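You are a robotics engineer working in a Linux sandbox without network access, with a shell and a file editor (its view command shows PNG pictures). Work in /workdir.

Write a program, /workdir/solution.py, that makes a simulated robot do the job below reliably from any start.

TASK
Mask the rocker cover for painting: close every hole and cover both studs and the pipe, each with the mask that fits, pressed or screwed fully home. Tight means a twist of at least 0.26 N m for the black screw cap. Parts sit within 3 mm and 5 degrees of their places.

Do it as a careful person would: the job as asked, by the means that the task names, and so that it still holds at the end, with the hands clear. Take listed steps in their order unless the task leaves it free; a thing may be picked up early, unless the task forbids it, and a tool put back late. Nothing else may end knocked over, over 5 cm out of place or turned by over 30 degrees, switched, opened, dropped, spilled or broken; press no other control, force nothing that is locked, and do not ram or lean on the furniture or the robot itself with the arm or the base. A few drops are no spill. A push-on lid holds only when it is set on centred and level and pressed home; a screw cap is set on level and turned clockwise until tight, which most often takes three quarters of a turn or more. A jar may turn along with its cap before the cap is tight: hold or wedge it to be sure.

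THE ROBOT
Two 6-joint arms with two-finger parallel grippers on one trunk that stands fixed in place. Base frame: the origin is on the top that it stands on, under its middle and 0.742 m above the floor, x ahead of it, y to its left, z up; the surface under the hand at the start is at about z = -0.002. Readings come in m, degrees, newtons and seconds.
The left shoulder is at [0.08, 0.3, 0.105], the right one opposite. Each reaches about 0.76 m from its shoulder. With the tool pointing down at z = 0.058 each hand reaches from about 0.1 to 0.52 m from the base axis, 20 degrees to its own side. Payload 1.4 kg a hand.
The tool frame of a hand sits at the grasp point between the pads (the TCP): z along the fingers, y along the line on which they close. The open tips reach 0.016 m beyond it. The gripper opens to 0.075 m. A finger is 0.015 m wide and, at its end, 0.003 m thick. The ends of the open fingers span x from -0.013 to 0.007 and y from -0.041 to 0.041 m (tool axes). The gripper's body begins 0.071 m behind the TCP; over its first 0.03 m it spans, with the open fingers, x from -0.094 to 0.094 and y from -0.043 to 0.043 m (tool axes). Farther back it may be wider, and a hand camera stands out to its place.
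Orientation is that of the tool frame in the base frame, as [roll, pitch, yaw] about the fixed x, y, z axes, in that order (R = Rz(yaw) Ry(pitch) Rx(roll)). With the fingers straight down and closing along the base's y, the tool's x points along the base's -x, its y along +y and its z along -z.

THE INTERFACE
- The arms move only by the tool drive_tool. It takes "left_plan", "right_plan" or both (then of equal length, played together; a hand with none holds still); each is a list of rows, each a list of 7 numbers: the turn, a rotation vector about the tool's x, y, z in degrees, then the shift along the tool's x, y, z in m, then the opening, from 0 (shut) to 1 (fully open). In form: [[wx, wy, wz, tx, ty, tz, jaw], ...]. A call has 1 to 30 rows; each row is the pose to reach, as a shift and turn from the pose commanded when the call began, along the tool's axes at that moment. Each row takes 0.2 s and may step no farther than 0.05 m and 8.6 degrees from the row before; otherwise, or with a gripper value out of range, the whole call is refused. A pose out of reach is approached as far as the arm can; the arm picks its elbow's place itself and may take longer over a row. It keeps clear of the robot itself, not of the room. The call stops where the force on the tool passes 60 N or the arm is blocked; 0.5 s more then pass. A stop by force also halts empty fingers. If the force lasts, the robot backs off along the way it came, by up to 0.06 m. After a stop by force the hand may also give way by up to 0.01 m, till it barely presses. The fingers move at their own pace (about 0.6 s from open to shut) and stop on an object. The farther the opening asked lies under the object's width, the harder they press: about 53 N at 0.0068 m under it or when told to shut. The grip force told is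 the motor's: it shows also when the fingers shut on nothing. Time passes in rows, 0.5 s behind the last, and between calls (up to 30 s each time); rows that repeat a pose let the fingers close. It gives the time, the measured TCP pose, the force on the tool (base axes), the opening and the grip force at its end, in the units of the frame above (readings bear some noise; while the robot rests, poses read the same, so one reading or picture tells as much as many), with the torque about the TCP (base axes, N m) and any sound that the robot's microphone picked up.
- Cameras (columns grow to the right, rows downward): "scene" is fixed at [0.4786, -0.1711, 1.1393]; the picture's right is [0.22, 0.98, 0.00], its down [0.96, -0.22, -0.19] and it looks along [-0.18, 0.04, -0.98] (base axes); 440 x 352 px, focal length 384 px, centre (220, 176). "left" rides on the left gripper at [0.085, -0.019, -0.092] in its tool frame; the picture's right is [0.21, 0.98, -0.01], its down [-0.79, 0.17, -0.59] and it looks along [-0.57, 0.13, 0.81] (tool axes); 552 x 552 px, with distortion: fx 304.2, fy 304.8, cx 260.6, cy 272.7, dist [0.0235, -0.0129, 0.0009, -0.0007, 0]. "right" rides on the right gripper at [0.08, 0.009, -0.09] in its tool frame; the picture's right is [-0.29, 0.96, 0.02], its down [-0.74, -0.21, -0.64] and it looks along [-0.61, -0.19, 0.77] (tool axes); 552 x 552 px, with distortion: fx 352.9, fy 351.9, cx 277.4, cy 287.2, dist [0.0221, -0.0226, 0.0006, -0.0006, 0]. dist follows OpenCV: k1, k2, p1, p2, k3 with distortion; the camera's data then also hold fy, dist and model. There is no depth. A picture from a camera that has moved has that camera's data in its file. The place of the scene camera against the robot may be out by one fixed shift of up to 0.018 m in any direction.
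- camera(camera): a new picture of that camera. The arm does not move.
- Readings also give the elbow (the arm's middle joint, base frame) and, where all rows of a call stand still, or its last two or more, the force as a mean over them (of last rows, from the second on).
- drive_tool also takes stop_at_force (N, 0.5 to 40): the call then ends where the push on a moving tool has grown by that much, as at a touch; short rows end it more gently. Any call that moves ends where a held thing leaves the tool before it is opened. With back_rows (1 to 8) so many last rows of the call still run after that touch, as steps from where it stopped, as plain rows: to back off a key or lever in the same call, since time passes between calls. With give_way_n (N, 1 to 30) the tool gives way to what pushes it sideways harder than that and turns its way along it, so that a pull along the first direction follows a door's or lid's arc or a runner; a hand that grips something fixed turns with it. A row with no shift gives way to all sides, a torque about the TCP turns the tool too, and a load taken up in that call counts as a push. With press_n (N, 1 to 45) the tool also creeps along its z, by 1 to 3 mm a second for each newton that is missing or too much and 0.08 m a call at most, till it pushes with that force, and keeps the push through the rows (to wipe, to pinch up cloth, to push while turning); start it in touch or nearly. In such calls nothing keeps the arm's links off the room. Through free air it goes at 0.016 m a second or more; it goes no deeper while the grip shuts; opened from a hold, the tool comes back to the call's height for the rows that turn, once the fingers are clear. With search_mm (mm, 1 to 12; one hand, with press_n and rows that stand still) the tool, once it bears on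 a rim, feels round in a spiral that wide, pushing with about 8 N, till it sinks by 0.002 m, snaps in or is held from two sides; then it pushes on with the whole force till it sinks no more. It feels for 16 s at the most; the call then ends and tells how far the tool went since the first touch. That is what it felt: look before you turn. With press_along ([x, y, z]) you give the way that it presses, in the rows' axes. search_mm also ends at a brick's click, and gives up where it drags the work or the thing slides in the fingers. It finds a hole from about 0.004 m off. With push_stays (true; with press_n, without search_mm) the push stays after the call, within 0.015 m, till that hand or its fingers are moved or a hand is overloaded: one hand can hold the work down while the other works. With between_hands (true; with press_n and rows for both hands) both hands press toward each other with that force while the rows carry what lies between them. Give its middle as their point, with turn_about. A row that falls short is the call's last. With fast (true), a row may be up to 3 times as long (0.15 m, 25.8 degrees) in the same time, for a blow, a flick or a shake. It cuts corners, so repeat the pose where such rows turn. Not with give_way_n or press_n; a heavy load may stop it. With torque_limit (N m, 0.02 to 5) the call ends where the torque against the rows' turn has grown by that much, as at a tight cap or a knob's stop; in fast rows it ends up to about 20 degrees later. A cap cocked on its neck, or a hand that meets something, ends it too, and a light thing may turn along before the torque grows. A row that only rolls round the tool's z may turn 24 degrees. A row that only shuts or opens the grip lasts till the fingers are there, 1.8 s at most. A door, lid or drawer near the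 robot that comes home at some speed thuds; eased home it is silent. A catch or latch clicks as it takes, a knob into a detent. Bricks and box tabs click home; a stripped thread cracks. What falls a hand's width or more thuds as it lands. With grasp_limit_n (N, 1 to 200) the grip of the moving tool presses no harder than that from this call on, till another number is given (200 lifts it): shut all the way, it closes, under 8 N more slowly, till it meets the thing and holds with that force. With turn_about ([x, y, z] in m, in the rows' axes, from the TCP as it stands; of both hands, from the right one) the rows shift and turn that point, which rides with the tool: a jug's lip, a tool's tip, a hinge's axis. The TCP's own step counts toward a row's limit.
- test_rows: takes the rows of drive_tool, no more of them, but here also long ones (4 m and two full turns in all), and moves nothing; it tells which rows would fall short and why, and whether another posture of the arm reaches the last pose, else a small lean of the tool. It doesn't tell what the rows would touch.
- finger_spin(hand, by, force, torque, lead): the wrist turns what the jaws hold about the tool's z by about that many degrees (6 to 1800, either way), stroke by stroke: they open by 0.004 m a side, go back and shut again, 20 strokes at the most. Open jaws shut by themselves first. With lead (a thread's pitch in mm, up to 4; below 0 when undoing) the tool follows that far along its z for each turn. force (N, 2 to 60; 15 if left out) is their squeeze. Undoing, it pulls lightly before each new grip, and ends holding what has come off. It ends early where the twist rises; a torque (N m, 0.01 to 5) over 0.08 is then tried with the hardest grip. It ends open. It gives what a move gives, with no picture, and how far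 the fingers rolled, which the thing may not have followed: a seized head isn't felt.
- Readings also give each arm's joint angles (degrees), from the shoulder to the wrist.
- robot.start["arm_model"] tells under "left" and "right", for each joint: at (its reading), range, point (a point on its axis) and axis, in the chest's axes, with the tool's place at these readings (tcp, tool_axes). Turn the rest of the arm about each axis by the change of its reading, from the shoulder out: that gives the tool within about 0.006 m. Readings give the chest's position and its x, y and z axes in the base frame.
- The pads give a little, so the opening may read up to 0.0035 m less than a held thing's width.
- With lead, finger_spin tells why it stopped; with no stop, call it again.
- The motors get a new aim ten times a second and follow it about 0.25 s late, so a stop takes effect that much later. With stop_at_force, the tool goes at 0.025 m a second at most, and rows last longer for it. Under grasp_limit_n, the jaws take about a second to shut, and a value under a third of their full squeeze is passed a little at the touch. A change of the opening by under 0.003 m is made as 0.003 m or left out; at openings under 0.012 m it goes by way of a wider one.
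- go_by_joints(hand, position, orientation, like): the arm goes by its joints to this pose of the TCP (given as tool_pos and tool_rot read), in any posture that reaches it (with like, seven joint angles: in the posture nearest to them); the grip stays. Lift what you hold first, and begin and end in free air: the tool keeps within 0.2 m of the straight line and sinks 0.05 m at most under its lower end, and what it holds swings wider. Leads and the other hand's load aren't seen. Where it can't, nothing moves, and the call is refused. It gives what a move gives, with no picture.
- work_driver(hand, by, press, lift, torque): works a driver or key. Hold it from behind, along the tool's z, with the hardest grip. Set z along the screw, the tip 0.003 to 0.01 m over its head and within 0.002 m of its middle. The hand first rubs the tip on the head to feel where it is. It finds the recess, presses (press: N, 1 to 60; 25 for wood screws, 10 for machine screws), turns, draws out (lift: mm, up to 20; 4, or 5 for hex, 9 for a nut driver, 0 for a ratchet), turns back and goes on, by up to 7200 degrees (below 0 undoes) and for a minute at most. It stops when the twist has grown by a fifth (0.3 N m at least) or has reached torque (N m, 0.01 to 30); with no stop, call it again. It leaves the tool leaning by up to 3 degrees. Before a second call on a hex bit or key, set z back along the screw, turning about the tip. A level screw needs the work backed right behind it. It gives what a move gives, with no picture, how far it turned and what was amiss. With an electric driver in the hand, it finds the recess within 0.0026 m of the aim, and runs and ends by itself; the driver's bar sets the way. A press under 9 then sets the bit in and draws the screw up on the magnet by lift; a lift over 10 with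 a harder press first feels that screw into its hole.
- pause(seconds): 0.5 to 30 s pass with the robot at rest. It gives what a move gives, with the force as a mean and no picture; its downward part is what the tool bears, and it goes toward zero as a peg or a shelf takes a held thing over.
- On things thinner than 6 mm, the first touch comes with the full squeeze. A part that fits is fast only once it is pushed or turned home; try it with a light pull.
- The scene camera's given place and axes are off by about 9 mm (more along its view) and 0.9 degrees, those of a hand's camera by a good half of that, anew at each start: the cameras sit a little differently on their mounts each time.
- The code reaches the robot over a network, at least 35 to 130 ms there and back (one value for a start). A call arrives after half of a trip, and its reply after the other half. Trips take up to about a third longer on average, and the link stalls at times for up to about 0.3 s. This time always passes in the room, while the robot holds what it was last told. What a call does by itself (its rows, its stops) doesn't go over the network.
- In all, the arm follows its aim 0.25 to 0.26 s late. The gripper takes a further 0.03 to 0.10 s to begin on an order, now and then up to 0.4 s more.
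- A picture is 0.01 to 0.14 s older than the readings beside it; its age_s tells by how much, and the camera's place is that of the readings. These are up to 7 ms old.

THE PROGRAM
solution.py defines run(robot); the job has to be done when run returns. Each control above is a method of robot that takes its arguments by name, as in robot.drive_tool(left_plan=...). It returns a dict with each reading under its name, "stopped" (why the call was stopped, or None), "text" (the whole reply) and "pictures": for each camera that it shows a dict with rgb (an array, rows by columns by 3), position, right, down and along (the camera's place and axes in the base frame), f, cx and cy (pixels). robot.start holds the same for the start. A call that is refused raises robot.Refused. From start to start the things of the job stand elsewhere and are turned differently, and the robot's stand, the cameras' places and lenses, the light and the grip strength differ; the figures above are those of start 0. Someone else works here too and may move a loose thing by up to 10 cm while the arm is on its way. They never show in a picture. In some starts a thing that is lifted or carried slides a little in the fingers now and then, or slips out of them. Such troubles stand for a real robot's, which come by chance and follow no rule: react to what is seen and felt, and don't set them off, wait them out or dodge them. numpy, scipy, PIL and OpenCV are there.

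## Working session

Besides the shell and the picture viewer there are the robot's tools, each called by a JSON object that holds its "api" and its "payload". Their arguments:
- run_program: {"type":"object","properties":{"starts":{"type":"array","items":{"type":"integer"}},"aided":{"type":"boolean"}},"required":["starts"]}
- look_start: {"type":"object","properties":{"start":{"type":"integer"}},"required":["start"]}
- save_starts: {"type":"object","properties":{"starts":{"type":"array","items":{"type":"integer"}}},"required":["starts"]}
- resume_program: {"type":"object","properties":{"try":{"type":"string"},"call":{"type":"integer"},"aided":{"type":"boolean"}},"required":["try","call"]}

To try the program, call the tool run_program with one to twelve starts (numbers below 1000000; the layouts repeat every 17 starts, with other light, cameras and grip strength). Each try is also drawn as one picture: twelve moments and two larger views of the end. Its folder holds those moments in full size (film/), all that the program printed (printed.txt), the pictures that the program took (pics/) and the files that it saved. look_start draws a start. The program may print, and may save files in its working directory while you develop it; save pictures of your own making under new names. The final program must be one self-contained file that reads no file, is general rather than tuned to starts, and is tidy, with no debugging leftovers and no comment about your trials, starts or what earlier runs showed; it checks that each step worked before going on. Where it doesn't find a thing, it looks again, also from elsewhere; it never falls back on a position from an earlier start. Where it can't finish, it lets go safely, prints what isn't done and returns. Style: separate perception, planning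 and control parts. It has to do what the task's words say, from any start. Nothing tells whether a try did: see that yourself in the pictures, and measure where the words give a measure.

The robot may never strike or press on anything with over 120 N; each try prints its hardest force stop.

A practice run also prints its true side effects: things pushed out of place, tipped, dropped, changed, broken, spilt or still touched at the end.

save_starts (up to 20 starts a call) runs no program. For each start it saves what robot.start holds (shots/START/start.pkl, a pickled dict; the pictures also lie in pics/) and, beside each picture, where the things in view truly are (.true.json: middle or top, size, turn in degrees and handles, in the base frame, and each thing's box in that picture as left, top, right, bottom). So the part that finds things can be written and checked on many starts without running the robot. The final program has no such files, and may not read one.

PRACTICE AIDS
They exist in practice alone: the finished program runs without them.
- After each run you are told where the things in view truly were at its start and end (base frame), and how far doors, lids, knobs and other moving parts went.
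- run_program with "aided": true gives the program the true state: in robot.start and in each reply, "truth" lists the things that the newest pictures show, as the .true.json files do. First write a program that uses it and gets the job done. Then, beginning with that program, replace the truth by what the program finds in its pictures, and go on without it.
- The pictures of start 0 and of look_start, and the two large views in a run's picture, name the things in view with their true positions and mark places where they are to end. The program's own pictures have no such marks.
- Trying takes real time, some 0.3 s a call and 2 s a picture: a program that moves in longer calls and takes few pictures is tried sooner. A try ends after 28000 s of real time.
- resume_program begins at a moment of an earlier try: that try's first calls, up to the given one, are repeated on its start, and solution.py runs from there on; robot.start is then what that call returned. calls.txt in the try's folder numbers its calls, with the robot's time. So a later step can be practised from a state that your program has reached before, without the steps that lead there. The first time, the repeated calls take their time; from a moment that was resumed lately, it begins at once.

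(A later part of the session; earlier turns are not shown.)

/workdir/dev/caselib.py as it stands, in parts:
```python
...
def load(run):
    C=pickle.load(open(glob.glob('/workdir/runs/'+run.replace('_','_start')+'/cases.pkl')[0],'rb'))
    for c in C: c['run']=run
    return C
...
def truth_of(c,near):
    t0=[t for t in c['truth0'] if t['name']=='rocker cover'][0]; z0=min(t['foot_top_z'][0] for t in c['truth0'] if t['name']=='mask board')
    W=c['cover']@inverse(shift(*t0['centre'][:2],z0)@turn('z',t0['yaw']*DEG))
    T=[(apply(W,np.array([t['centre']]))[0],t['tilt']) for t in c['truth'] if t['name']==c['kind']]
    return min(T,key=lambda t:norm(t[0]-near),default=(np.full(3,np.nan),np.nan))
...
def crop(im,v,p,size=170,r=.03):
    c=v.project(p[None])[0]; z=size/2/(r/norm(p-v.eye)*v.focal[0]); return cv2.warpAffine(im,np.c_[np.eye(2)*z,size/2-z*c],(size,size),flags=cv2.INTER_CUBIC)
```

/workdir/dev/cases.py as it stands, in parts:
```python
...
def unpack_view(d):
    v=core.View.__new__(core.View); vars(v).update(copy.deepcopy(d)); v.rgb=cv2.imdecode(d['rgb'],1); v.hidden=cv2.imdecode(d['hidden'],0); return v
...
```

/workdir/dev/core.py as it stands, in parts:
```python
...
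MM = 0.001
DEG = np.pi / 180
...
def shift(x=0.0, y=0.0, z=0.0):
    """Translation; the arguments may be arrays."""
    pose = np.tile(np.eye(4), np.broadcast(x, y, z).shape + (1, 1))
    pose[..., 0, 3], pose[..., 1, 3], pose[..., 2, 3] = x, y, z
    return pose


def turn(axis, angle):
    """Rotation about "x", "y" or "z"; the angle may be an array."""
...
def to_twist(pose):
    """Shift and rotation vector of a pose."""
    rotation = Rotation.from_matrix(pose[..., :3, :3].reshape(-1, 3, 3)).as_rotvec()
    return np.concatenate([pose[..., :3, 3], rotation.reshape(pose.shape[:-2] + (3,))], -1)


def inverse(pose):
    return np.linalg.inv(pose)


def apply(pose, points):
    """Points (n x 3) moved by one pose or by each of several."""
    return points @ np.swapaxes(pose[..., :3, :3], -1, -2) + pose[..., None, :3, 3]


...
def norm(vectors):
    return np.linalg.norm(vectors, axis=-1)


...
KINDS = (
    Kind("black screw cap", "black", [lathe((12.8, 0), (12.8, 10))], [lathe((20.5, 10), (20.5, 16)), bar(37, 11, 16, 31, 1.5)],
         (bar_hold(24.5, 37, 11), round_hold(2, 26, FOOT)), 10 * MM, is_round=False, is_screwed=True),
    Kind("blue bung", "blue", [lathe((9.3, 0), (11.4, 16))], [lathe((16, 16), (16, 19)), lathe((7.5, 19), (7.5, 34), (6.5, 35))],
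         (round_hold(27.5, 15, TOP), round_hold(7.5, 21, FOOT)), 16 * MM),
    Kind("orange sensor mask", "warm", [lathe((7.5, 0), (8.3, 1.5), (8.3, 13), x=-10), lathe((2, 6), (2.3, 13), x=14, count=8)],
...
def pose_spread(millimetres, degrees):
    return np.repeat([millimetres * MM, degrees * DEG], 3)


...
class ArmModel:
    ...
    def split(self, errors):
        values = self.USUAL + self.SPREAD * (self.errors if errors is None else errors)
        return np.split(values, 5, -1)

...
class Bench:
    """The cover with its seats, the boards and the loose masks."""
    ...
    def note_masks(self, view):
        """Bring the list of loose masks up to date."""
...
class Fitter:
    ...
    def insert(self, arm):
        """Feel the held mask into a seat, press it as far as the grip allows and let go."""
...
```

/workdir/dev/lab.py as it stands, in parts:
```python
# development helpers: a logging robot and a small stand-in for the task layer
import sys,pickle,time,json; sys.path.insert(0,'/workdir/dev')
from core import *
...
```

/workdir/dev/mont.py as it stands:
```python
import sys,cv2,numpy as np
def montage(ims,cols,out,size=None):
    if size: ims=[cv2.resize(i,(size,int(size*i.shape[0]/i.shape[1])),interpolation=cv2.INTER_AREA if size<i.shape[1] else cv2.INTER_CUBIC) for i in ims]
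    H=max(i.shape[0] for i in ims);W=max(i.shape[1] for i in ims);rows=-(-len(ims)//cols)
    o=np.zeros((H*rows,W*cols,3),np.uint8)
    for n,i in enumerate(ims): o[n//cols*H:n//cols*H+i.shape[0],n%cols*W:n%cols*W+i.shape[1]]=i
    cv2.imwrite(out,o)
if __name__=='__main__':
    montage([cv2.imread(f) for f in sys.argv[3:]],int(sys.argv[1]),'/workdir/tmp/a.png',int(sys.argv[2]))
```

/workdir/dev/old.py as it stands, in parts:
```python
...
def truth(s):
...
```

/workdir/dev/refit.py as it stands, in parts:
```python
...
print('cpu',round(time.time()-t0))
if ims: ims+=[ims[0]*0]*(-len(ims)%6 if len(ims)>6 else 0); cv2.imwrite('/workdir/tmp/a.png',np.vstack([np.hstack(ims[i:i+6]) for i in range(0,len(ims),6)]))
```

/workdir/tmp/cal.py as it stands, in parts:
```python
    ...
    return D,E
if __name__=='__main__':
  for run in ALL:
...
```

{"api": "run_program", "payload": {"starts": [26,27,28,29,30,31,32,33,55], "aided": true}}

```text
start 26: the program ran to its end; ended at 148 s after 117 calls; force stops 0; side effects: none; picture: runs/022_start26/film.png
truly, at the start (base frame, m): blue bung middle [0.456, 0.021, 0.014], turned -169.0 degrees; blue bung middle [0.596, -0.077, 0.014], turned -153.0 degrees; blue bung middle [0.508, 0.233, 0.014], turned -102.0 degrees; blue bung middle [0.086, 0.453, 0.014], turned 53.0 degrees; yellow bung middle [0.213, -0.069, 0.005], turned -85.0 degrees; yellow bung middle [0.408, 0.564, 0.005], turned 80.0 degrees; yellow bung middle [0.052, -0.054, 0.005], turned -149.0 degrees; yellow bung middle [0.373, 0.613, 0.005], turned 93.0 degrees; green stud cap middle [0.355, 0.481, 0.028], turned 9.0 degrees; red pipe cap middle [0.403, 0.481, 0.03], turned 58.0 degrees; black screw cap middle [0.19, -0.261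, 0.012], turned -166.0 degrees; orange sensor mask middle [0.625, 0.401, 0.011], turned 90.0 degrees; mask board middle [0.313, -0.169, 0.008], turned 84.0 degrees; mask board middle [0.365, 0.442, 0.008], turned 86.0 degrees
truly, at the end (base frame, m): blue bung middle [0.456, 0.021, 0.014], turned -169.0 degrees; blue bung middle [0.596, -0.077, 0.014], turned -153.0 degrees; blue bung middle [0.508, 0.233, 0.014], turned -102.0 degrees; blue bung middle [0.086, 0.453, 0.014], turned 53.0 degrees; yellow bung middle [0.213, -0.069, 0.005], turned -85.0 degrees; yellow bung middle [0.408, 0.564, 0.005], turned 80.0 degrees; yellow bung middle [0.052, -0.054, 0.005], turned -149.0 degrees; yellow bung middle [0.373, 0.613, 0.005], turned 93.0 degrees; red pipe cap middle [0.403, 0.481, 0.03], turned 58.0 degrees; black screw cap middle [0.19, -0.261, 0.012], turned -166.0 degrees; orange sensor mask middle [0.625, 0.401, 0.011], turned 90.0 degrees; mask board middle [0.365, 0.442, 0.008], turned 86.0 degrees; rocker cover middle [0.331, 0.159, 0.036], turned 86.0 degrees; mask board middle [0.313, -0.169, 0.008], turned 84.0 degrees

start 27: the program ran to its end; ended at 153 s after 114 calls; force stops 0; side effects: none; picture: runs/022_start27/film.png
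truly, at the start (base frame, m): blue bung middle [0.12, -0.161, 0.013], turned -81.0 degrees; blue bung middle [0.559, -0.514, 0.013], turned 17.0 degrees; blue bung middle [0.077, 0.058, 0.013], turned -18.0 degrees; blue bung middle [0.421, 0.164, 0.013], turned -153.0 degrees; yellow bung middle [0.468, -0.177, 0.004], turned 88.0 degrees; yellow bung middle [0.481, 0.212, 0.004], turned 22.0 degrees; yellow bung middle [0.351, -0.624, 0.004], turned 78.0 degrees; yellow bung middle [0.295, 0.314, 0.004], turned -113.0 degrees; red pipe cap middle [0.372, -0.438, 0.032], turned 129.0 degrees; black screw cap middle [0.193, -0.457, 0.011], turned 64.0 degrees; orange sensor mask middle [0.48, 0.284, 0.01], turned 70.0 degrees; mask board middle [0.341, -0.499, 0.006], turned 100.0 degrees; mask board middle [0.266, 0.164, 0.006], turned 99.0 degrees; rocker cover middle [0.301, -0.156, 0.039], turned 97.0 degrees
truly, at the end (base frame, m): blue bung middle [0.12, -0.161, 0.013], turned -81.0 degrees; blue bung middle [0.559, -0.514, 0.013], turned 17.0 degrees; blue bung middle [0.077, 0.058, 0.013], turned -18.0 degrees; blue bung middle [0.421, 0.164, 0.013], turned -153.0 degrees; yellow bung middle [0.468, -0.177, 0.004], turned 88.0 degrees; yellow bung middle [0.481, 0.212, 0.004], turned 22.0 degrees; yellow bung middle [0.351, -0.624, 0.004], turned 78.0 degrees; yellow bung middle [0.295, 0.314, 0.004], turned -113.0 degrees; green stud cap middle [0.259, 0.197, 0.03], turned -50.0 degrees; red pipe cap middle [0.372, -0.438, 0.032], turned 129.0 degrees; black screw cap middle [0.193, -0.457, 0.011], turned 64.0 degrees; orange sensor mask middle [0.48, 0.284, 0.01], turned 70.0 degrees; mask board middle [0.266, 0.164, 0.006], turned 99.0 degrees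; rocker cover middle [0.301, -0.156, 0.039], turned 97.0 degrees

start 28: the program ran to its end; ended at 145 s after 114 calls; force stops 0; side effects: none; picture: runs/022_start28/film.png
truly, at the start (base frame, m): blue bung middle [0.501, -0.563, 0.01], turned 59.0 degrees; blue bung middle [0.205, -0.395, 0.01], turned 147.0 degrees; blue bung middle [0.094, -0.093, 0.01], turned 145.0 degrees; blue bung middle [0.386, 0.243, 0.01], turned -148.0 degrees; yellow bung middle [0.497, -0.404, 0.001], turned 65.0 degrees; yellow bung middle [0.497, -0.26, 0.001], turned 71.0 degrees; green stud cap middle [0.286, -0.482, 0.024], turned 61.0 degrees; black screw cap middle [0.22, -0.631, 0.008], turned -87.0 degrees; orange sensor mask middle [0.485, 0.052, 0.007], turned -171.0 degrees; mask board middle [0.319, -0.528, 0.004], turned 100.0 degrees; mask board middle [0.308, 0.132, 0.004], turned 93.0 degrees; rocker cover middle [0.334, -0.195, 0.033], turned 94.0 degrees
truly, at the end (base frame, m): blue bung middle [0.501, -0.563, 0.01], turned 59.0 degrees; blue bung middle [0.205, -0.395, 0.01], turned 147.0 degrees; blue bung middle [0.094, -0.093, 0.01], turned 145.0 degrees; yellow bung middle [0.497, -0.404, 0.001], turned 65.0 degrees; green stud cap middle [0.286, -0.482, 0.024], turned 61.0 degrees; green stud cap middle [0.313, 0.164, 0.024], turned 69.0 degrees; red pipe cap middle [0.355, 0.16, 0.027], turned 129.0 degrees; orange sensor mask middle [0.485, 0.052, 0.007], turned -171.0 degrees; mask board middle [0.319, -0.528, 0.004], turned 100.0 degrees; mask board middle [0.308, 0.132, 0.004], turned 93.0 degrees; rocker cover middle [0.334, -0.195, 0.033], turned 94.0 degrees

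start 29: the program ran to its end; ended at 139 s after 112 calls; force stops 0; side effects: none; picture: runs/022_start29/film.png
truly, at the start (base frame, m): blue bung middle [0.031, -0.543, 0.015], turned -88.0 degrees; blue bung middle [0.094, -0.478, 0.015], turned -45.0 degrees; blue bung middle [0.524, 0.176, 0.015], turned -62.0 degrees; blue bung middle [0.206, 0.172, 0.015], turned 35.0 degrees; yellow bung middle [-0.029, -0.536, 0.005], turned 123.0 degrees; yellow bung middle [0.304, -0.001, 0.005], turned 88.0 degrees; yellow bung middle [0.12, -0.664, 0.005], turned -91.0 degrees; yellow bung middle [0.141, -0.139, 0.005], turned 178.0 degrees; green stud cap middle [0.318, -0.571, 0.032], turned -169.0 degrees; green stud cap middle [0.325, 0.147, 0.032], turned 22.0 degrees; red pipe cap middle [0.407, 0.138, 0.034], turned 63.0 degrees; black screw cap middle [0.423, -0.356, 0.013], turned 33.0 degrees; orange sensor mask middle [0.522, 0.047, 0.012], turned 159.0 degrees; rocker cover middle [0.282, -0.25, 0.041], turned 82.0 degrees; mask board middle [0.342, 0.083, 0.008], turned 81.0 degrees; mask board middle [0.276, -0.619, 0.008], turned 74.0 degrees
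truly, at the end (base frame, m): blue bung middle [0.031, -0.543, 0.015], turned -88.0 degrees; blue bung middle [0.094, -0.478, 0.015], turned -45.0 degrees; blue bung middle [0.524, 0.176, 0.015], turned -62.0 degrees; blue bung middle [0.206, 0.172, 0.015], turned 35.0 degrees; yellow bung middle [-0.029, -0.536, 0.005], turned 123.0 degrees; yellow bung middle [0.304, -0.001, 0.005], turned 88.0 degrees; yellow bung middle [0.12, -0.664, 0.005], turned -91.0 degrees; yellow bung middle [0.141, -0.139, 0.005], turned 178.0 degrees; green stud cap middle [0.318, -0.571, 0.032], turned -169.0 degrees; green stud cap middle [0.325, 0.147, 0.032], turned 22.0 degrees; red pipe cap middle [0.407, 0.138, 0.034], turned 63.0 degrees; black screw cap middle [0.423, -0.356, 0.013], turned 33.0 degrees; orange sensor mask middle [0.522, 0.047, 0.012], turned 159.0 degrees; mask board middle [0.342, 0.083, 0.008], turned 81.0 degrees; rocker cover middle [0.282, -0.25, 0.041], turned 82.0 degrees; mask board middle [0.276, -0.619, 0.008], turned 74.0 degrees
search: no place to look from

start 30: the program ran to its end; ended at 138 s after 113 calls; force stops 0; side effects: none; picture: runs/022_start30/film.png
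truly, at the start (base frame, m): blue bung middle [0.564, -0.158, 0.014], turned -134.0 degrees; blue bung middle [0.192, -0.42, 0.014], turned -14.0 degrees; blue bung middle [0.132, 0.174, 0.014], turned -165.0 degrees; blue bung middle [0.491, 0.011, 0.014], turned 16.0 degrees; yellow bung middle [0.346, -0.608, 0.005], turned -147.0 degrees; yellow bung middle [0.407, 0.193, 0.005], turned 25.0 degrees; yellow bung middle [0.407, -0.631, 0.005], turned -31.0 degrees; yellow bung middle [0.237, 0.059, 0.005], turned 95.0 degrees; green stud cap middle [0.379, -0.492, 0.029], turned -74.0 degrees; red pipe cap middle [0.348, -0.519, 0.031], turned 160.0 degrees; black screw cap middle [0.517, -0.454, 0.012], turned 12.0 degrees; orange sensor mask middle [0.135, -0.099, 0.011], turned 27.0 degrees; mask board middle [0.28, 0.168, 0.007], turned -84.0 degrees; mask board middle [0.378, -0.453, 0.007], turned -74.0 degrees; rocker cover middle [0.322, -0.159, 0.038], turned 99.0 degrees
truly, at the end (base frame, m): blue bung middle [0.564, -0.158, 0.014], turned -134.0 degrees; blue bung middle [0.192, -0.42, 0.014], turned -14.0 degrees; blue bung middle [0.132, 0.174, 0.014], turned -165.0 degrees; blue bung middle [0.491, 0.011, 0.014], turned 16.0 degrees; yellow bung middle [0.346, -0.608, 0.005], turned -147.0 degrees; yellow bung middle [0.407, 0.193, 0.005], turned 25.0 degrees; yellow bung middle [0.407, -0.631, 0.005], turned -31.0 degrees; yellow bung middle [0.237, 0.059, 0.005], turned 95.0 degrees; green stud cap middle [0.284, 0.145, 0.029], turned -23.0 degrees; red pipe cap middle [0.348, -0.519, 0.031], turned 160.0 degrees; black screw cap middle [0.517, -0.454, 0.012], turned 12.0 degrees; orange sensor mask middle [0.135, -0.099, 0.011], turned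 27.0 degrees; rocker cover middle [0.322, -0.159, 0.038], turned 99.0 degrees; mask board middle [0.28, 0.168, 0.007], turned -84.0 degrees; mask board middle [0.378, -0.453, 0.007], turned -74.0 degrees

start 31: the program ran to its end; ended at 149 s after 116 calls; force stops 0; side effects: none; picture: runs/022_start31/film.png
truly, at the start (base frame, m): blue bung middle [0.048, -0.134, 0.015], turned -110.0 degrees; blue bung middle [0.133, 0.036, 0.015], turned -19.0 degrees; blue bung middle [0.544, 0.384, 0.015], turned -8.0 degrees; blue bung middle [0.161, 0.5, 0.015], turned -122.0 degrees; yellow bung middle [0.16, -0.028, 0.006], turned -82.0 degrees; yellow bung middle [0.447, 0.153, 0.006], turned 13.0 degrees; yellow bung middle [0.416, 0.002, 0.006], turned -30.0 degrees; yellow bung middle [0.474, 0.634, 0.006], turned 100.0 degrees; green stud cap middle [0.454, 0.573, 0.031], turned -26.0 degrees; red pipe cap middle [0.506, 0.581, 0.034], turned 132.0 degrees; black screw cap middle [0.367, -0.193, 0.013], turned 50.0 degrees; orange sensor mask middle [0.269, 0.644, 0.012], turned 47.0 degrees; mask board middle [0.426, 0.534, 0.008], turned 73.0 degrees; mask board middle [0.247, -0.119, 0.008], turned 77.0 degrees; rocker cover middle [0.323, 0.191, 0.041], turned 76.0 degrees
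truly, at the end (base frame, m): blue bung middle [0.048, -0.134, 0.015], turned -110.0 degrees; blue bung middle [0.133, 0.036, 0.015], turned -19.0 degrees; blue bung middle [0.544, 0.384, 0.015], turned -8.0 degrees; blue bung middle [0.161, 0.5, 0.015], turned -122.0 degrees; yellow bung middle [0.16, -0.028, 0.006], turned -82.0 degrees; yellow bung middle [0.447, 0.153, 0.006], turned 13.0 degrees; yellow bung middle [0.416, 0.002, 0.006], turned -30.0 degrees; yellow bung middle [0.474, 0.634, 0.006], turned 100.0 degrees; green stud cap middle [0.454, 0.573, 0.031], turned -26.0 degrees; red pipe cap middle [0.506, 0.581, 0.034], turned 132.0 degrees; black screw cap middle [0.367, -0.193, 0.013], turned 50.0 degrees; orange sensor mask middle [0.269, 0.644, 0.012], turned 47.0 degrees; mask board middle [0.426, 0.534, 0.008], turned 73.0 degrees; mask board middle [0.247, -0.119, 0.008], turned 77.0 degrees; rocker cover middle [0.323, 0.191, 0.041], turned 76.0 degrees

start 32: the program ran to its end; ended at 148 s after 111 calls; force stops 0; side effects: none; picture: runs/022_start32/film.png
truly, at the start (base frame, m): blue bung middle [0.462, -0.553, 0.017], turned -82.0 degrees; blue bung middle [0.104, -0.609, 0.017], turned -28.0 degrees; blue bung middle [0.169, 0.071, 0.017], turned -32.0 degrees; blue bung middle [0.513, 0.255, 0.017], turned -49.0 degrees; yellow bung middle [0.365, 0.299, 0.008], turned 138.0 degrees; green stud cap middle [0.368, 0.24, 0.032], turned 155.0 degrees; red pipe cap middle [0.418, 0.192, 0.035], turned -40.0 degrees; black screw cap middle [0.228, -0.609, 0.015], turned 15.0 degrees; orange sensor mask middle [0.463, 0.083, 0.014], turned -177.0 degrees; mask board middle [0.356, 0.181, 0.011], turned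 83.0 degrees; rocker cover middle [0.316, -0.151, 0.041], turned 83.0 degrees; mask board middle [0.275, -0.49, 0.011], turned 84.0 degrees
truly, at the end (base frame, m): blue bung middle [0.462, -0.553, 0.017], turned -82.0 degrees; blue bung middle [0.104, -0.609, 0.017], turned -28.0 degrees; blue bung middle [0.169, 0.071, 0.017], turned -32.0 degrees; yellow bung middle [0.222, -0.478, 0.018], turned 41.0 degrees; yellow bung middle [0.163, -0.523, 0.008], turned -154.0 degrees; green stud cap middle [0.302, -0.447, 0.032], turned 140.0 degrees; red pipe cap middle [0.418, 0.192, 0.035], turned -40.0 degrees; black screw cap middle [0.228, -0.609, 0.015], turned 15.0 degrees; orange sensor mask middle [0.463, 0.083, 0.014], turned -177.0 degrees; mask board middle [0.275, -0.49, 0.011], turned 84.0 degrees; mask board middle [0.356, 0.181, 0.011], turned 83.0 degrees; rocker cover middle [0.316, -0.151, 0.041], turned 83.0 degrees
search: no place to look from

start 33: the program ran to its end; ended at 137 s after 115 calls; force stops 0; side effects: none; picture: runs/022_start33/film.png
truly, at the start (base frame, m): blue bung middle [0.501, -0.31, 0.013], turned 32.0 degrees; blue bung middle [0.519, -0.43, 0.013], turned 32.0 degrees; blue bung middle [0.174, -0.173, 0.013], turned -124.0 degrees; blue bung middle [0.503, -0.009, 0.013], turned 45.0 degrees; yellow bung middle [0.235, -0.448, 0.003], turned -108.0 degrees; yellow bung middle [0.468, 0.146, 0.004], turned 95.0 degrees; yellow bung middle [0.175, -0.587, 0.003], turned -97.0 degrees; yellow bung middle [0.261, 0.121, 0.003], turned 161.0 degrees; green stud cap middle [0.35, 0.132, 0.028], turned 107.0 degrees; green stud cap middle [0.325, -0.632, 0.028], turned -26.0 degrees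; red pipe cap middle [0.271, -0.626, 0.031], turned 8.0 degrees; black screw cap middle [0.17, -0.488, 0.011], turned -96.0 degrees; orange sensor mask middle [0.255, 0.294, 0.009], turned -86.0 degrees; rocker cover middle [0.338, -0.175, 0.037], turned 85.0 degrees; mask board middle [0.366, 0.159, 0.006], turned -95.0 degrees; mask board middle [0.323, -0.565, 0.006], turned -83.0 degrees
truly, at the end (base frame, m): blue bung middle [0.501, -0.31, 0.013], turned 32.0 degrees; blue bung middle [0.519, -0.43, 0.013], turned 32.0 degrees; blue bung middle [0.503, -0.009, 0.013], turned 45.0 degrees; yellow bung middle [0.235, -0.448, 0.003], turned -108.0 degrees; yellow bung middle [0.468, 0.146, 0.004], turned 95.0 degrees; yellow bung middle [0.175, -0.587, 0.003], turned -97.0 degrees; yellow bung middle [0.261, 0.121, 0.003], turned 161.0 degrees; green stud cap middle [0.35, 0.132, 0.028], turned 107.0 degrees; green stud cap middle [0.325, -0.632, 0.028], turned -26.0 degrees; red pipe cap middle [0.271, -0.626, 0.031], turned 8.0 degrees; black screw cap middle [0.17, -0.488, 0.011], turned -96.0 degrees; orange sensor mask middle [0.255, 0.294, 0.009], turned -86.0 degrees; rocker cover middle [0.338, -0.175, 0.037], turned 85.0 degrees; mask board middle [0.323, -0.565, 0.006], turned -83.0 degrees

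start 55: the program ran to its end; ended at 163 s after 132 calls; force stops 0; side effects: none; picture: runs/022_start55/film.png
truly, at the start (base frame, m): blue bung middle [0.225, -0.44, 0.011], turned 36.0 degrees; blue bung middle [0.189, -0.624, 0.011], turned -88.0 degrees; blue bung middle [0.19, -0.07, 0.011], turned 34.0 degrees; blue bung middle [0.354, 0.086, 0.011], turned -38.0 degrees; yellow bung middle [0.208, -0.268, 0.002], turned 106.0 degrees; yellow bung middle [0.113, 0.018, 0.002], turned 151.0 degrees; yellow bung middle [0.525, -0.427, 0.002], turned -60.0 degrees; yellow bung middle [0.084, -0.055, 0.002], turned 167.0 degrees; green stud cap middle [0.392, -0.471, 0.025], turned 11.0 degrees; green stud cap middle [0.321, 0.221, 0.025], turned -164.0 degrees; red pipe cap middle [0.339, 0.254, 0.028], turned 156.0 degrees; black screw cap middle [0.266, -0.514, 0.009], turned -180.0 degrees; orange sensor mask middle [0.541, 0.094, 0.008], turned 74.0 degrees; mask board middle [0.327, 0.19, 0.005], turned 110.0 degrees; mask board middle [0.382, -0.509, 0.005], turned 95.0 degrees; rocker cover middle [0.349, -0.159, 0.034], turned 96.0 degrees
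truly, at the end (base frame, m): blue bung middle [0.189, -0.624, 0.011], turned -88.0 degrees; blue bung middle [0.19, -0.07, 0.011], turned 34.0 degrees; blue bung middle [0.354, 0.086, 0.011], turned -38.0 degrees; yellow bung middle [0.208, -0.268, 0.002], turned 106.0 degrees; yellow bung middle [0.113, 0.018, 0.002], turned 151.0 degrees; yellow bung middle [0.525, -0.427, 0.002], turned -60.0 degrees; yellow bung middle [0.084, -0.055, 0.002], turned 167.0 degrees; green stud cap middle [0.392, -0.471, 0.025], turned 11.0 degrees; green stud cap middle [0.321, 0.221, 0.025], turned -164.0 degrees; black screw cap middle [0.266, -0.514, 0.009], turned -180.0 degrees; orange sensor mask middle [0.541, 0.094, 0.008], turned 74.0 degrees; mask board middle [0.382, -0.509, 0.005], turned 95.0 degrees; mask board middle [0.327, 0.19, 0.005], turned 110.0 degrees; rocker cover middle [0.349, -0.159, 0.034], turned 96.0 degrees
```

```bash
cd /workdir && tail -qn 5 runs/022_start*/trace.txt | cut -c1-200 | grep -v '^$' | grep -v 'rss\|sounds'; cat > dev/survey.py <<'EOF'
import sys; sys.path.insert(0,'/workdir/dev')
from lab import *
import core,cases,glob,old
from caselib import crop
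def surveys():
    for f in sorted(glob.glob('/workdir/runs/02[12]_start*/survey.pkl'),key=lambda f:int(f.split('start')[1].split('/')[0])):
        S=pickle.load(open(f,'rb')); s=S['start']=int(f.split('start')[1].split('/')[0]); T=[]
        for t in [t for _,L in S['truths'] for t in L]+old.truth(s):
            if not any(o['name']==t['name'] and norm(np.subtract(o['centre'],t['centre'])[:2])<0.03 for o in T): T.append(t)
        t0=[t for t in T if t['name']=='rocker cover'][0]; z0=min(t['foot_top_z'][0] for t in T if t['name']=='mask board')
        W=S['cover']@inverse(shift(*t0['centre'][:2],z0)@turn('z',t0['yaw']*DEG))
        S['T']=[(t['name'],apply(W,np.array([t['centre']]))[0]) for t in T if t['name'] not in('rocker cover','mask board')]
        S['TB']=[(apply(W,np.array([t['centre']]))[0],t['yaw']+to_twist(W)[5]/DEG) for t in T if t['name']=='mask board']
        S['B']=Bench(S['cover'],S['scale'],S['bases'])
        yield S
def match(S,m,r=.025):
    col={k.name:k.colour for k in KINDS}
    d=[(norm((p-m.point)[:2]),n) for n,(name,p) in enumerate(S['T']) if col[name]==m.kind.colour]
    return min(d)[1] if d and min(d)[0]<r else None
if __name__=='__main__':
    ims=[]
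    for S in surveys():
        B=S['B']
        for v in S['V'][:None if len(sys.argv)>1 else -6]:
            B.boards=v['boards']; w=cases.unpack_view(v['view']); before={id(m):m.doubt for m in B.masks}; B.note_masks(w)
            for m in B.masks:
                if before.get(id(m))!=m.doubt or not hasattr(m,'w'): m.w=w
        found={}; false=[]
        for m in sorted(B.masks,key=lambda m:m.oddness):
            n=match(S,m)
            if n is None or n in found: false.append(m)
            else: found[n]=m
        print(S['start'],len(S['T']),'boards',[int(min(norm((p-b[:3,3])[:2]) for p,_ in S['TB'])/MM) for b,_ in B.boards],'missed',[(name[:3],(p[:2]*100).astype(int)) for n,(name,p) in enumerate(S['T']) if n not in found],
          'odd',[f'{m.kind.name[:3]}{m.oddness:.1f}' for n,m in found.items() if m.oddness>.8],'wrong kind',[m.kind.name[:3] for n,m in found.items() if m.kind.name!=S['T'][n][0]],'false',len(false),[f'{m.kind.name[:3]}{m.oddness:.1f}' for m in false if m.oddness<1.3][:12])
        for m in false[:5]:
            im=crop(m.w.rgb[...,::-1],m.w,m.point,90,.05); cv2.putText(im,f"{S['start']} {m.kind.name[:3]}{m.oddness:.1f}",(1,10),0,.35,(255,255,255)); ims.append(im)
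    if ims: montage(ims,13,'/workdir/tmp/a.png')
EOF
time python dev/survey.py
```

```text
[85 t103] calibrated 0.927
[85 t111] calibrated 1.06
[85 t102] calibrated 0.94
[84 t97] calibrated 1.08
[101 t121] SETBACK search no place to look from ['look_around', 'go_viewing']
[84 t101] calibrated 0.976
[85 t106] calibrated 1.04
[85 t113] calibrated 0.988
[111 t148] SETBACK search no place to look from ['look_around', 'go_viewing']
[86 t99] calibrated 0.998
[102 t125] calibrated 0.937
17 13 boards [2, 1] missed [] odd [] wrong kind [] false 26 ['bla0.1', 'bla0.2', 'bla0.2', 'bla0.3', 'bla0.3', 'yel0.4', 'bla0.5', 'red0.5', 'bla0.7', 'bla0.8', 'bla0.8', 'yel0.9']
18 13 boards [3, 2] missed [] odd [] wrong kind [] false 24 ['bla0.1', 'bla0.3', 'bla0.5', 'bla0.5', 'yel0.6', 'bla0.7', 'bla0.8', 'yel0.9', 'bla0.9', 'bla0.9', 'ora1.0', 'gre1.0']
19 13 boards [3, 2] missed [] odd ['blu1.5'] wrong kind [] false 59 ['yel0.0', 'yel0.1', 'yel0.1', 'yel0.1', 'yel0.2', 'yel0.2', 'yel0.4', 'yel0.4', 'bla0.5', 'bla0.5', 'yel0.5', 'yel0.5']
20 13 boards [3, 2] missed [] odd [] wrong kind [] false 18 ['bla0.0', 'yel0.1', 'bla0.2', 'bla0.4', 'bla0.4', 'bla0.5', 'bla0.5', 'bla0.7', 'bla0.7', 'bla0.8', 'gre0.8', 'bla1.3']
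21 13 boards [3, 2] missed [] odd [] wrong kind [] false 11 ['bla0.3', 'bla0.3', 'bla0.6', 'yel0.6', 'bla0.7', 'bla0.7', 'bla0.7', 'bla1.1', 'bla1.2', 'yel1.2']
22 13 boards [6, 2] missed [] odd ['gre1.1'] wrong kind [] false 17 ['bla0.1', 'yel0.1', 'yel0.2', 'bla0.2', 'bla0.3', 'bla0.5', 'gre0.9', 'bla0.9', 'bla1.0', 'bla1.1', 'bla1.2']
24 13 boards [0, 1] missed [] odd [] wrong kind [] false 20 ['bla0.1', 'bla0.1', 'bla0.2', 'bla0.2', 'bla0.4', 'gre0.4', 'blu0.4', 'bla0.4', 'yel0.6', 'bla0.6', 'bla0.7', 'bla0.9']
25 13 boards [5, 7] missed [('blu', array([  3, -41])), ('yel', array([ 19, -59]))] odd [] wrong kind [] false 13 ['bla0.1', 'blu0.2', 'bla0.3', 'bla0.6', 'bla0.6', 'bla0.7', 'bla0.8', 'yel0.9', 'bla0.9', 'bla1.0', 'bla1.1']
26 13 boards [4, 0] missed [] odd [] wrong kind [] false 16 ['gre0.2', 'bla0.2', 'bla0.2', 'yel0.7', 'bla0.8', 'bla0.8', 'bla0.9', 'bla1.0', 'bla1.0', 'bla1.1', 'bla1.2', 'bla1.2']
27 13 boards [1, 1] missed [] odd [] wrong kind [] false 15 ['bla0.0', 'bla0.3', 'bla0.4', 'bla0.4', 'bla0.5', 'bla0.5', 'bla0.6', 'bla0.6', 'bla0.7', 'bla0.9', 'bla1.1', 'bla1.1']
28 13 boards [1, 3] missed [] odd ['blu0.8'] wrong kind [] false 23 ['bla0.0', 'bla0.0', 'red0.1', 'bla0.2', 'bla0.3', 'yel0.3', 'bla0.3', 'yel0.4', 'bla0.4', 'bla0.5', 'bla0.7', 'yel0.7']
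29 13 boards [0, 1] missed [] odd ['yel1.0'] wrong kind [] false 24 ['bla0.1', 'bla0.1', 'bla0.1', 'bla0.2', 'bla0.2', 'bla0.3', 'bla0.4', 'bla0.4', 'bla0.6', 'bla0.6', 'bla0.6', 'bla0.7']
30 13 boards [2, 2] missed [] odd ['bla1.0', 'yel1.0'] wrong kind [] false 38 ['bla0.1', 'yel0.1', 'bla0.2', 'bla0.2', 'bla0.2', 'yel0.3', 'bla0.4', 'bla0.6', 'red0.7', 'bla0.8', 'red0.8', 'yel0.9']
31 13 boards [1, 0] missed [] odd [] wrong kind [] false 20 ['bla0.0', 'bla0.0', 'bla0.1', 'bla0.1', 'bla0.2', 'yel0.3', 'bla0.3', 'yel0.3', 'bla0.4', 'bla0.4', 'bla0.4', 'bla0.5']
32 13 boards [3, 3] missed [('yel', array([29, 30]))] odd ['yel0.8', 'yel0.9'] wrong kind [] false 46 ['bla0.2', 'bla0.2', 'yel0.2', 'gre0.2', 'yel0.4', 'yel0.5', 'bla0.5', 'bla0.5', 'yel0.6', 'yel0.7', 'bla0.8', 'yel0.8']
33 13 boards [3, 0] missed [] odd [] wrong kind ['ora'] false 28 ['bla0.1', 'bla0.1', 'bla0.2', 'ora0.2', 'red0.3', 'bla0.3', 'bla0.3', 'bla0.4', 'bla0.4', 'red0.4', 'yel0.5', 'yel0.7']
40 13 boards [3, 1] missed [] odd [] wrong kind [] false 16 ['yel0.0', 'bla0.3', 'bla0.6', 'bla0.6', 'bla0.6', 'bla0.6', 'red1.0', 'bla1.0', 'ora1.1', 'bla1.1', 'red1.3']
55 13 boards [23, 35] missed [('blu', array([ 16, -61])), ('yel', array([ 7, -3])), ('bla', array([ 24, -50]))] odd ['yel0.9'] wrong kind [] false 45 ['blu0.1', 'bla0.1', 'bla0.1', 'bla0.2', 'bla0.2', 'bla0.3', 'bla0.3', 'yel0.4', 'gre0.4', 'bla0.4', 'bla0.4', 'yel0.4']
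real	1m29.539s
user	1m30.293s
sys	0m9.101s
```

View /workdir/tmp/a.png

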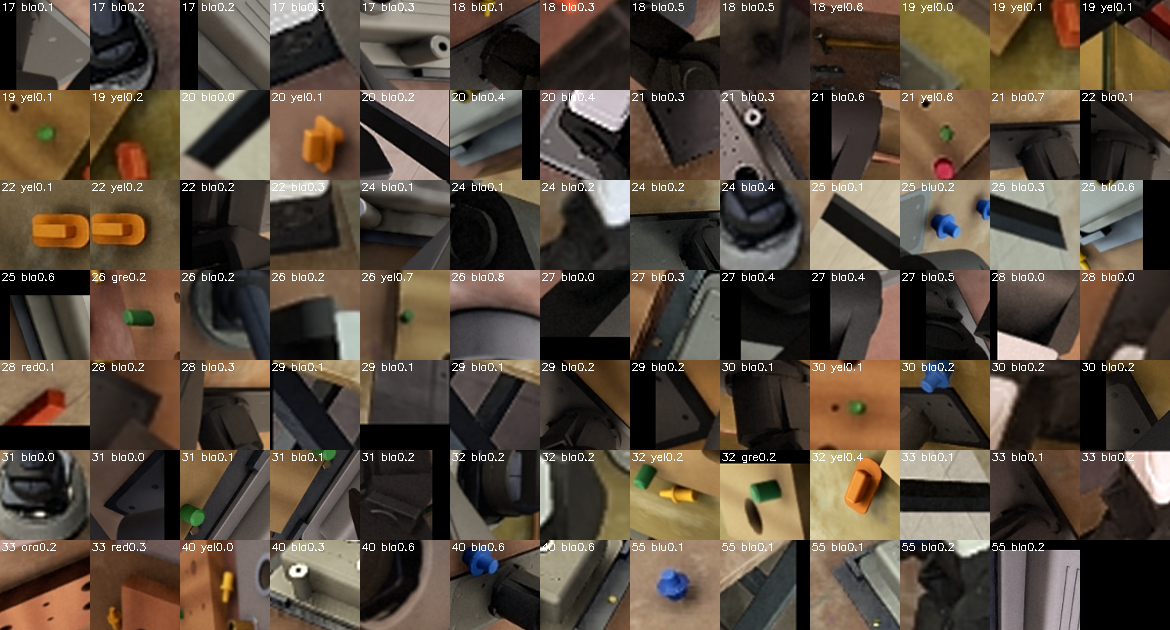

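```bash
cd /workdir && cat > tmp/t.py <<'EOF'
import sys; sys.path.insert(0,'/workdir/dev')
from survey import *
for S in surveys():
    T=[t for _,L in S['truths'] for t in L]; t0=[t for t in T if t['name']=='rocker cover'][0]
    W=S['cover']@inverse(shift(*t0['centre'][:2],0)@turn('z',t0['yaw']*DEG))
    print(S['start'],'cover err',(S['cover'][:2,3]-t0['centre'][:2])/MM,round(to_twist(W)[5]/DEG,1),'bases',[to_twist(inverse(ARM_ROOTS[h])@inverse(W)@b)/pose_spread(1,1) for h,b in zip(HANDS,S['bases'])],len(S['V']))
    if S['start']==55:
        for v in S['V']: print(v['cam'],v['call'],[(b[:2,3]/MM).astype(int) for b,d in v['boards']])
        print(S['TB'])
EOF
python tmp/t.py
```

```text
17 cover err [-0.75 11.32] -0.6 bases [array([-5.98,  1.72,  2.51,  0.26, -0.9 ,  0.69]), array([-1.22, -0.93,  0.16, -0.03, -0.96,  0.12])] 32
18 cover err [20.11 -6.93] -0.7 bases [array([ 5.69,  2.06,  4.35,  0.29, -0.75,  0.72]), array([-15.02,  -1.51,   3.42,   0.06,  -0.76,   0.63])] 32
19 cover err [  0.27 -29.32] 0.5 bases [array([19.73,  9.5 ,  3.32,  0.31, -1.03, -0.46]), array([10.7 ,  0.03,  2.43, -0.34, -0.83, -0.7 ])] 31
20 cover err [-11.72 -14.3 ] -0.5 bases [array([-3.7 , -2.97,  4.93,  0.01, -1.13,  0.49]), array([-1.71, -8.11,  6.94, -0.23, -1.14,  0.41])] 32
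21 cover err [  5.19 -10.69] 0.2 bases [array([ 7.07,  3.97,  5.57,  0.51, -0.71, -0.61]), array([-8.55,  4.48,  5.82,  0.3 , -0.87,  0.09])] 32
22 cover err [13.7  18.44] -1.0 bases [array([-5.45, -0.4 ,  6.46, -0.11, -1.57,  0.67]), array([ 0.54, -6.28,  6.54, -0.13, -1.56, -0.29])] 31
24 cover err [ 7.09 17.1 ] 0.0 bases [array([ 0.77,  3.39,  0.76,  0.22, -0.87,  0.42]), array([ 7.03, -0.68,  0.58,  0.04, -1.25, -0.4 ])] 30
25 cover err [-16.22  10.45] -0.6 bases [array([-6.59, -0.46,  0.51,  0.21, -1.41,  0.39]), array([11.86, -1.44, -4.3 , -0.17, -1.11,  0.37])] 31
26 cover err [-3.67  6.09] -0.9 bases [array([10.33,  1.09,  0.08,  0.2 , -0.71,  0.12]), array([-18.  ,   3.72,   8.02,  -0.51,   0.07,   0.24])] 32
27 cover err [ 9.35 -9.86] 0.4 bases [array([ 8.25,  4.82,  5.03,  0.47, -0.64,  0.44]), array([-0.95,  0.63,  2.04, -0.16, -1.48, -0.49])] 30
28 cover err [19.22 -7.56] 0.2 bases [array([-2.23, -0.42,  7.16,  0.02, -1.2 , -0.48]), array([-3.18,  1.1 ,  5.33, -0.16, -1.63, -0.25])] 31
29 cover err [-28.82  -6.48] -0.3 bases [array([ 7.25,  5.01,  4.59,  0.16, -1.17, -0.14]), array([-17.29,   5.22,   7.57,  -0.23,   0.07,  -0.2 ])] 29
30 cover err [-0.69  9.95] 0.2 bases [array([-6.32,  0.27,  4.8 ,  0.17, -0.24,  0.14]), array([ 1.51, -4.65,  2.65, -0.1 , -1.37, -0.46])] 31
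31 cover err [-12.79   8.  ] -0.0 bases [array([18.19,  3.5 ,  0.87,  0.03, -0.93,  0.2 ]), array([ 2.87,  1.87,  0.93, -0.08, -1.42,  0.35])] 30
32 cover err [-1.73 12.18] 0.3 bases [array([ 9.85,  1.42, -0.24,  0.12, -1.15, -0.78]), array([-23.37,  -4.11,   8.32,  -0.27,  -0.16,  -0.17])] 30
33 cover err [-7.79 -7.94] 0.8 bases [array([-10.72,   2.26,   4.96,   0.1 ,  -0.58,  -0.06]), array([17.06,  5.78,  0.66, -0.27, -1.26, -0.26])] 31
40 cover err [-36.37 -20.82] -0.6 bases [array([ 2.8 ,  3.91,  3.93,  0.18, -1.34,  0.93]), array([-5.43, -2.55,  6.42,  0.16, -0.9 ,  0.27])] 32
55 cover err [-9.27  6.81] -2.0 bases [array([ 5.22,  3.51,  5.4 ,  0.04, -0.83, -0.31]), array([-8.12,  5.38,  5.66,  0.11, -0.8 ,  0.15])] 32
scene 102 [array([ 393, -514]), array([336, 174])]
left 102 [array([336, 174]), array([ 357, -503])]
left 102 [array([336, 174]), array([ 357, -503])]
left 102 [array([336, 174]), array([ 357, -503])]
left 102 [array([336, 174]), array([ 357, -503])]
left 102 [array([336, 174]), array([ 357, -503])]
left 102 [array([336, 174]), array([ 357, -503])]
left 102 [array([336, 174]), array([ 357, -503])]
left 102 [array([336, 174]), array([ 357, -503])]
left 102 [array([336, 174]), array([ 356, -503])]
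left 102 [array([336, 174]), array([ 356, -503])]
left 102 [array([336, 174]), array([ 356, -503])]
right 102 [array([336, 174]), array([ 356, -503])]
right 102 [array([336, 174]), array([ 356, -503])]
right 102 [array([336, 174]), array([ 356, -503])]
right 102 [array([336, 174]), array([ 356, -503])]
right 102 [array([336, 174]), array([ 356, -503])]
right 102 [array([336, 174]), array([ 356, -503])]
right 102 [array([336, 174]), array([ 356, -503])]
right 102 [array([336, 174]), array([ 356, -503])]
right 102 [array([336, 174]), array([ 356, -503])]
right 102 [array([336, 174]), array([ 356, -503])]
right 102 [array([336, 174]), array([ 356, -503])]
right 105 [array([336, 174]), array([ 359, -500])]
left 108 [array([336, 174]), array([ 359, -500])]
scene 113 [array([336, 174]), array([ 393, -514])]
right 116 [array([336, 174]), array([ 393, -514])]
right 119 [array([336, 174]), array([ 393, -514])]
right 122 [array([336, 174]), array([ 393, -514])]
left 126 [array([336, 174]), array([ 393, -514])]
right 129 [array([336, 174]), array([ 393, -514])]
right 132 [array([336, 174]), array([ 393, -514])]
[(array([0.33, 0.2 , 0.01]), np.float64(107.9693722584534)), (array([ 0.36, -0.5 ,  0.01]), np.float64(92.9693722584534))]
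```

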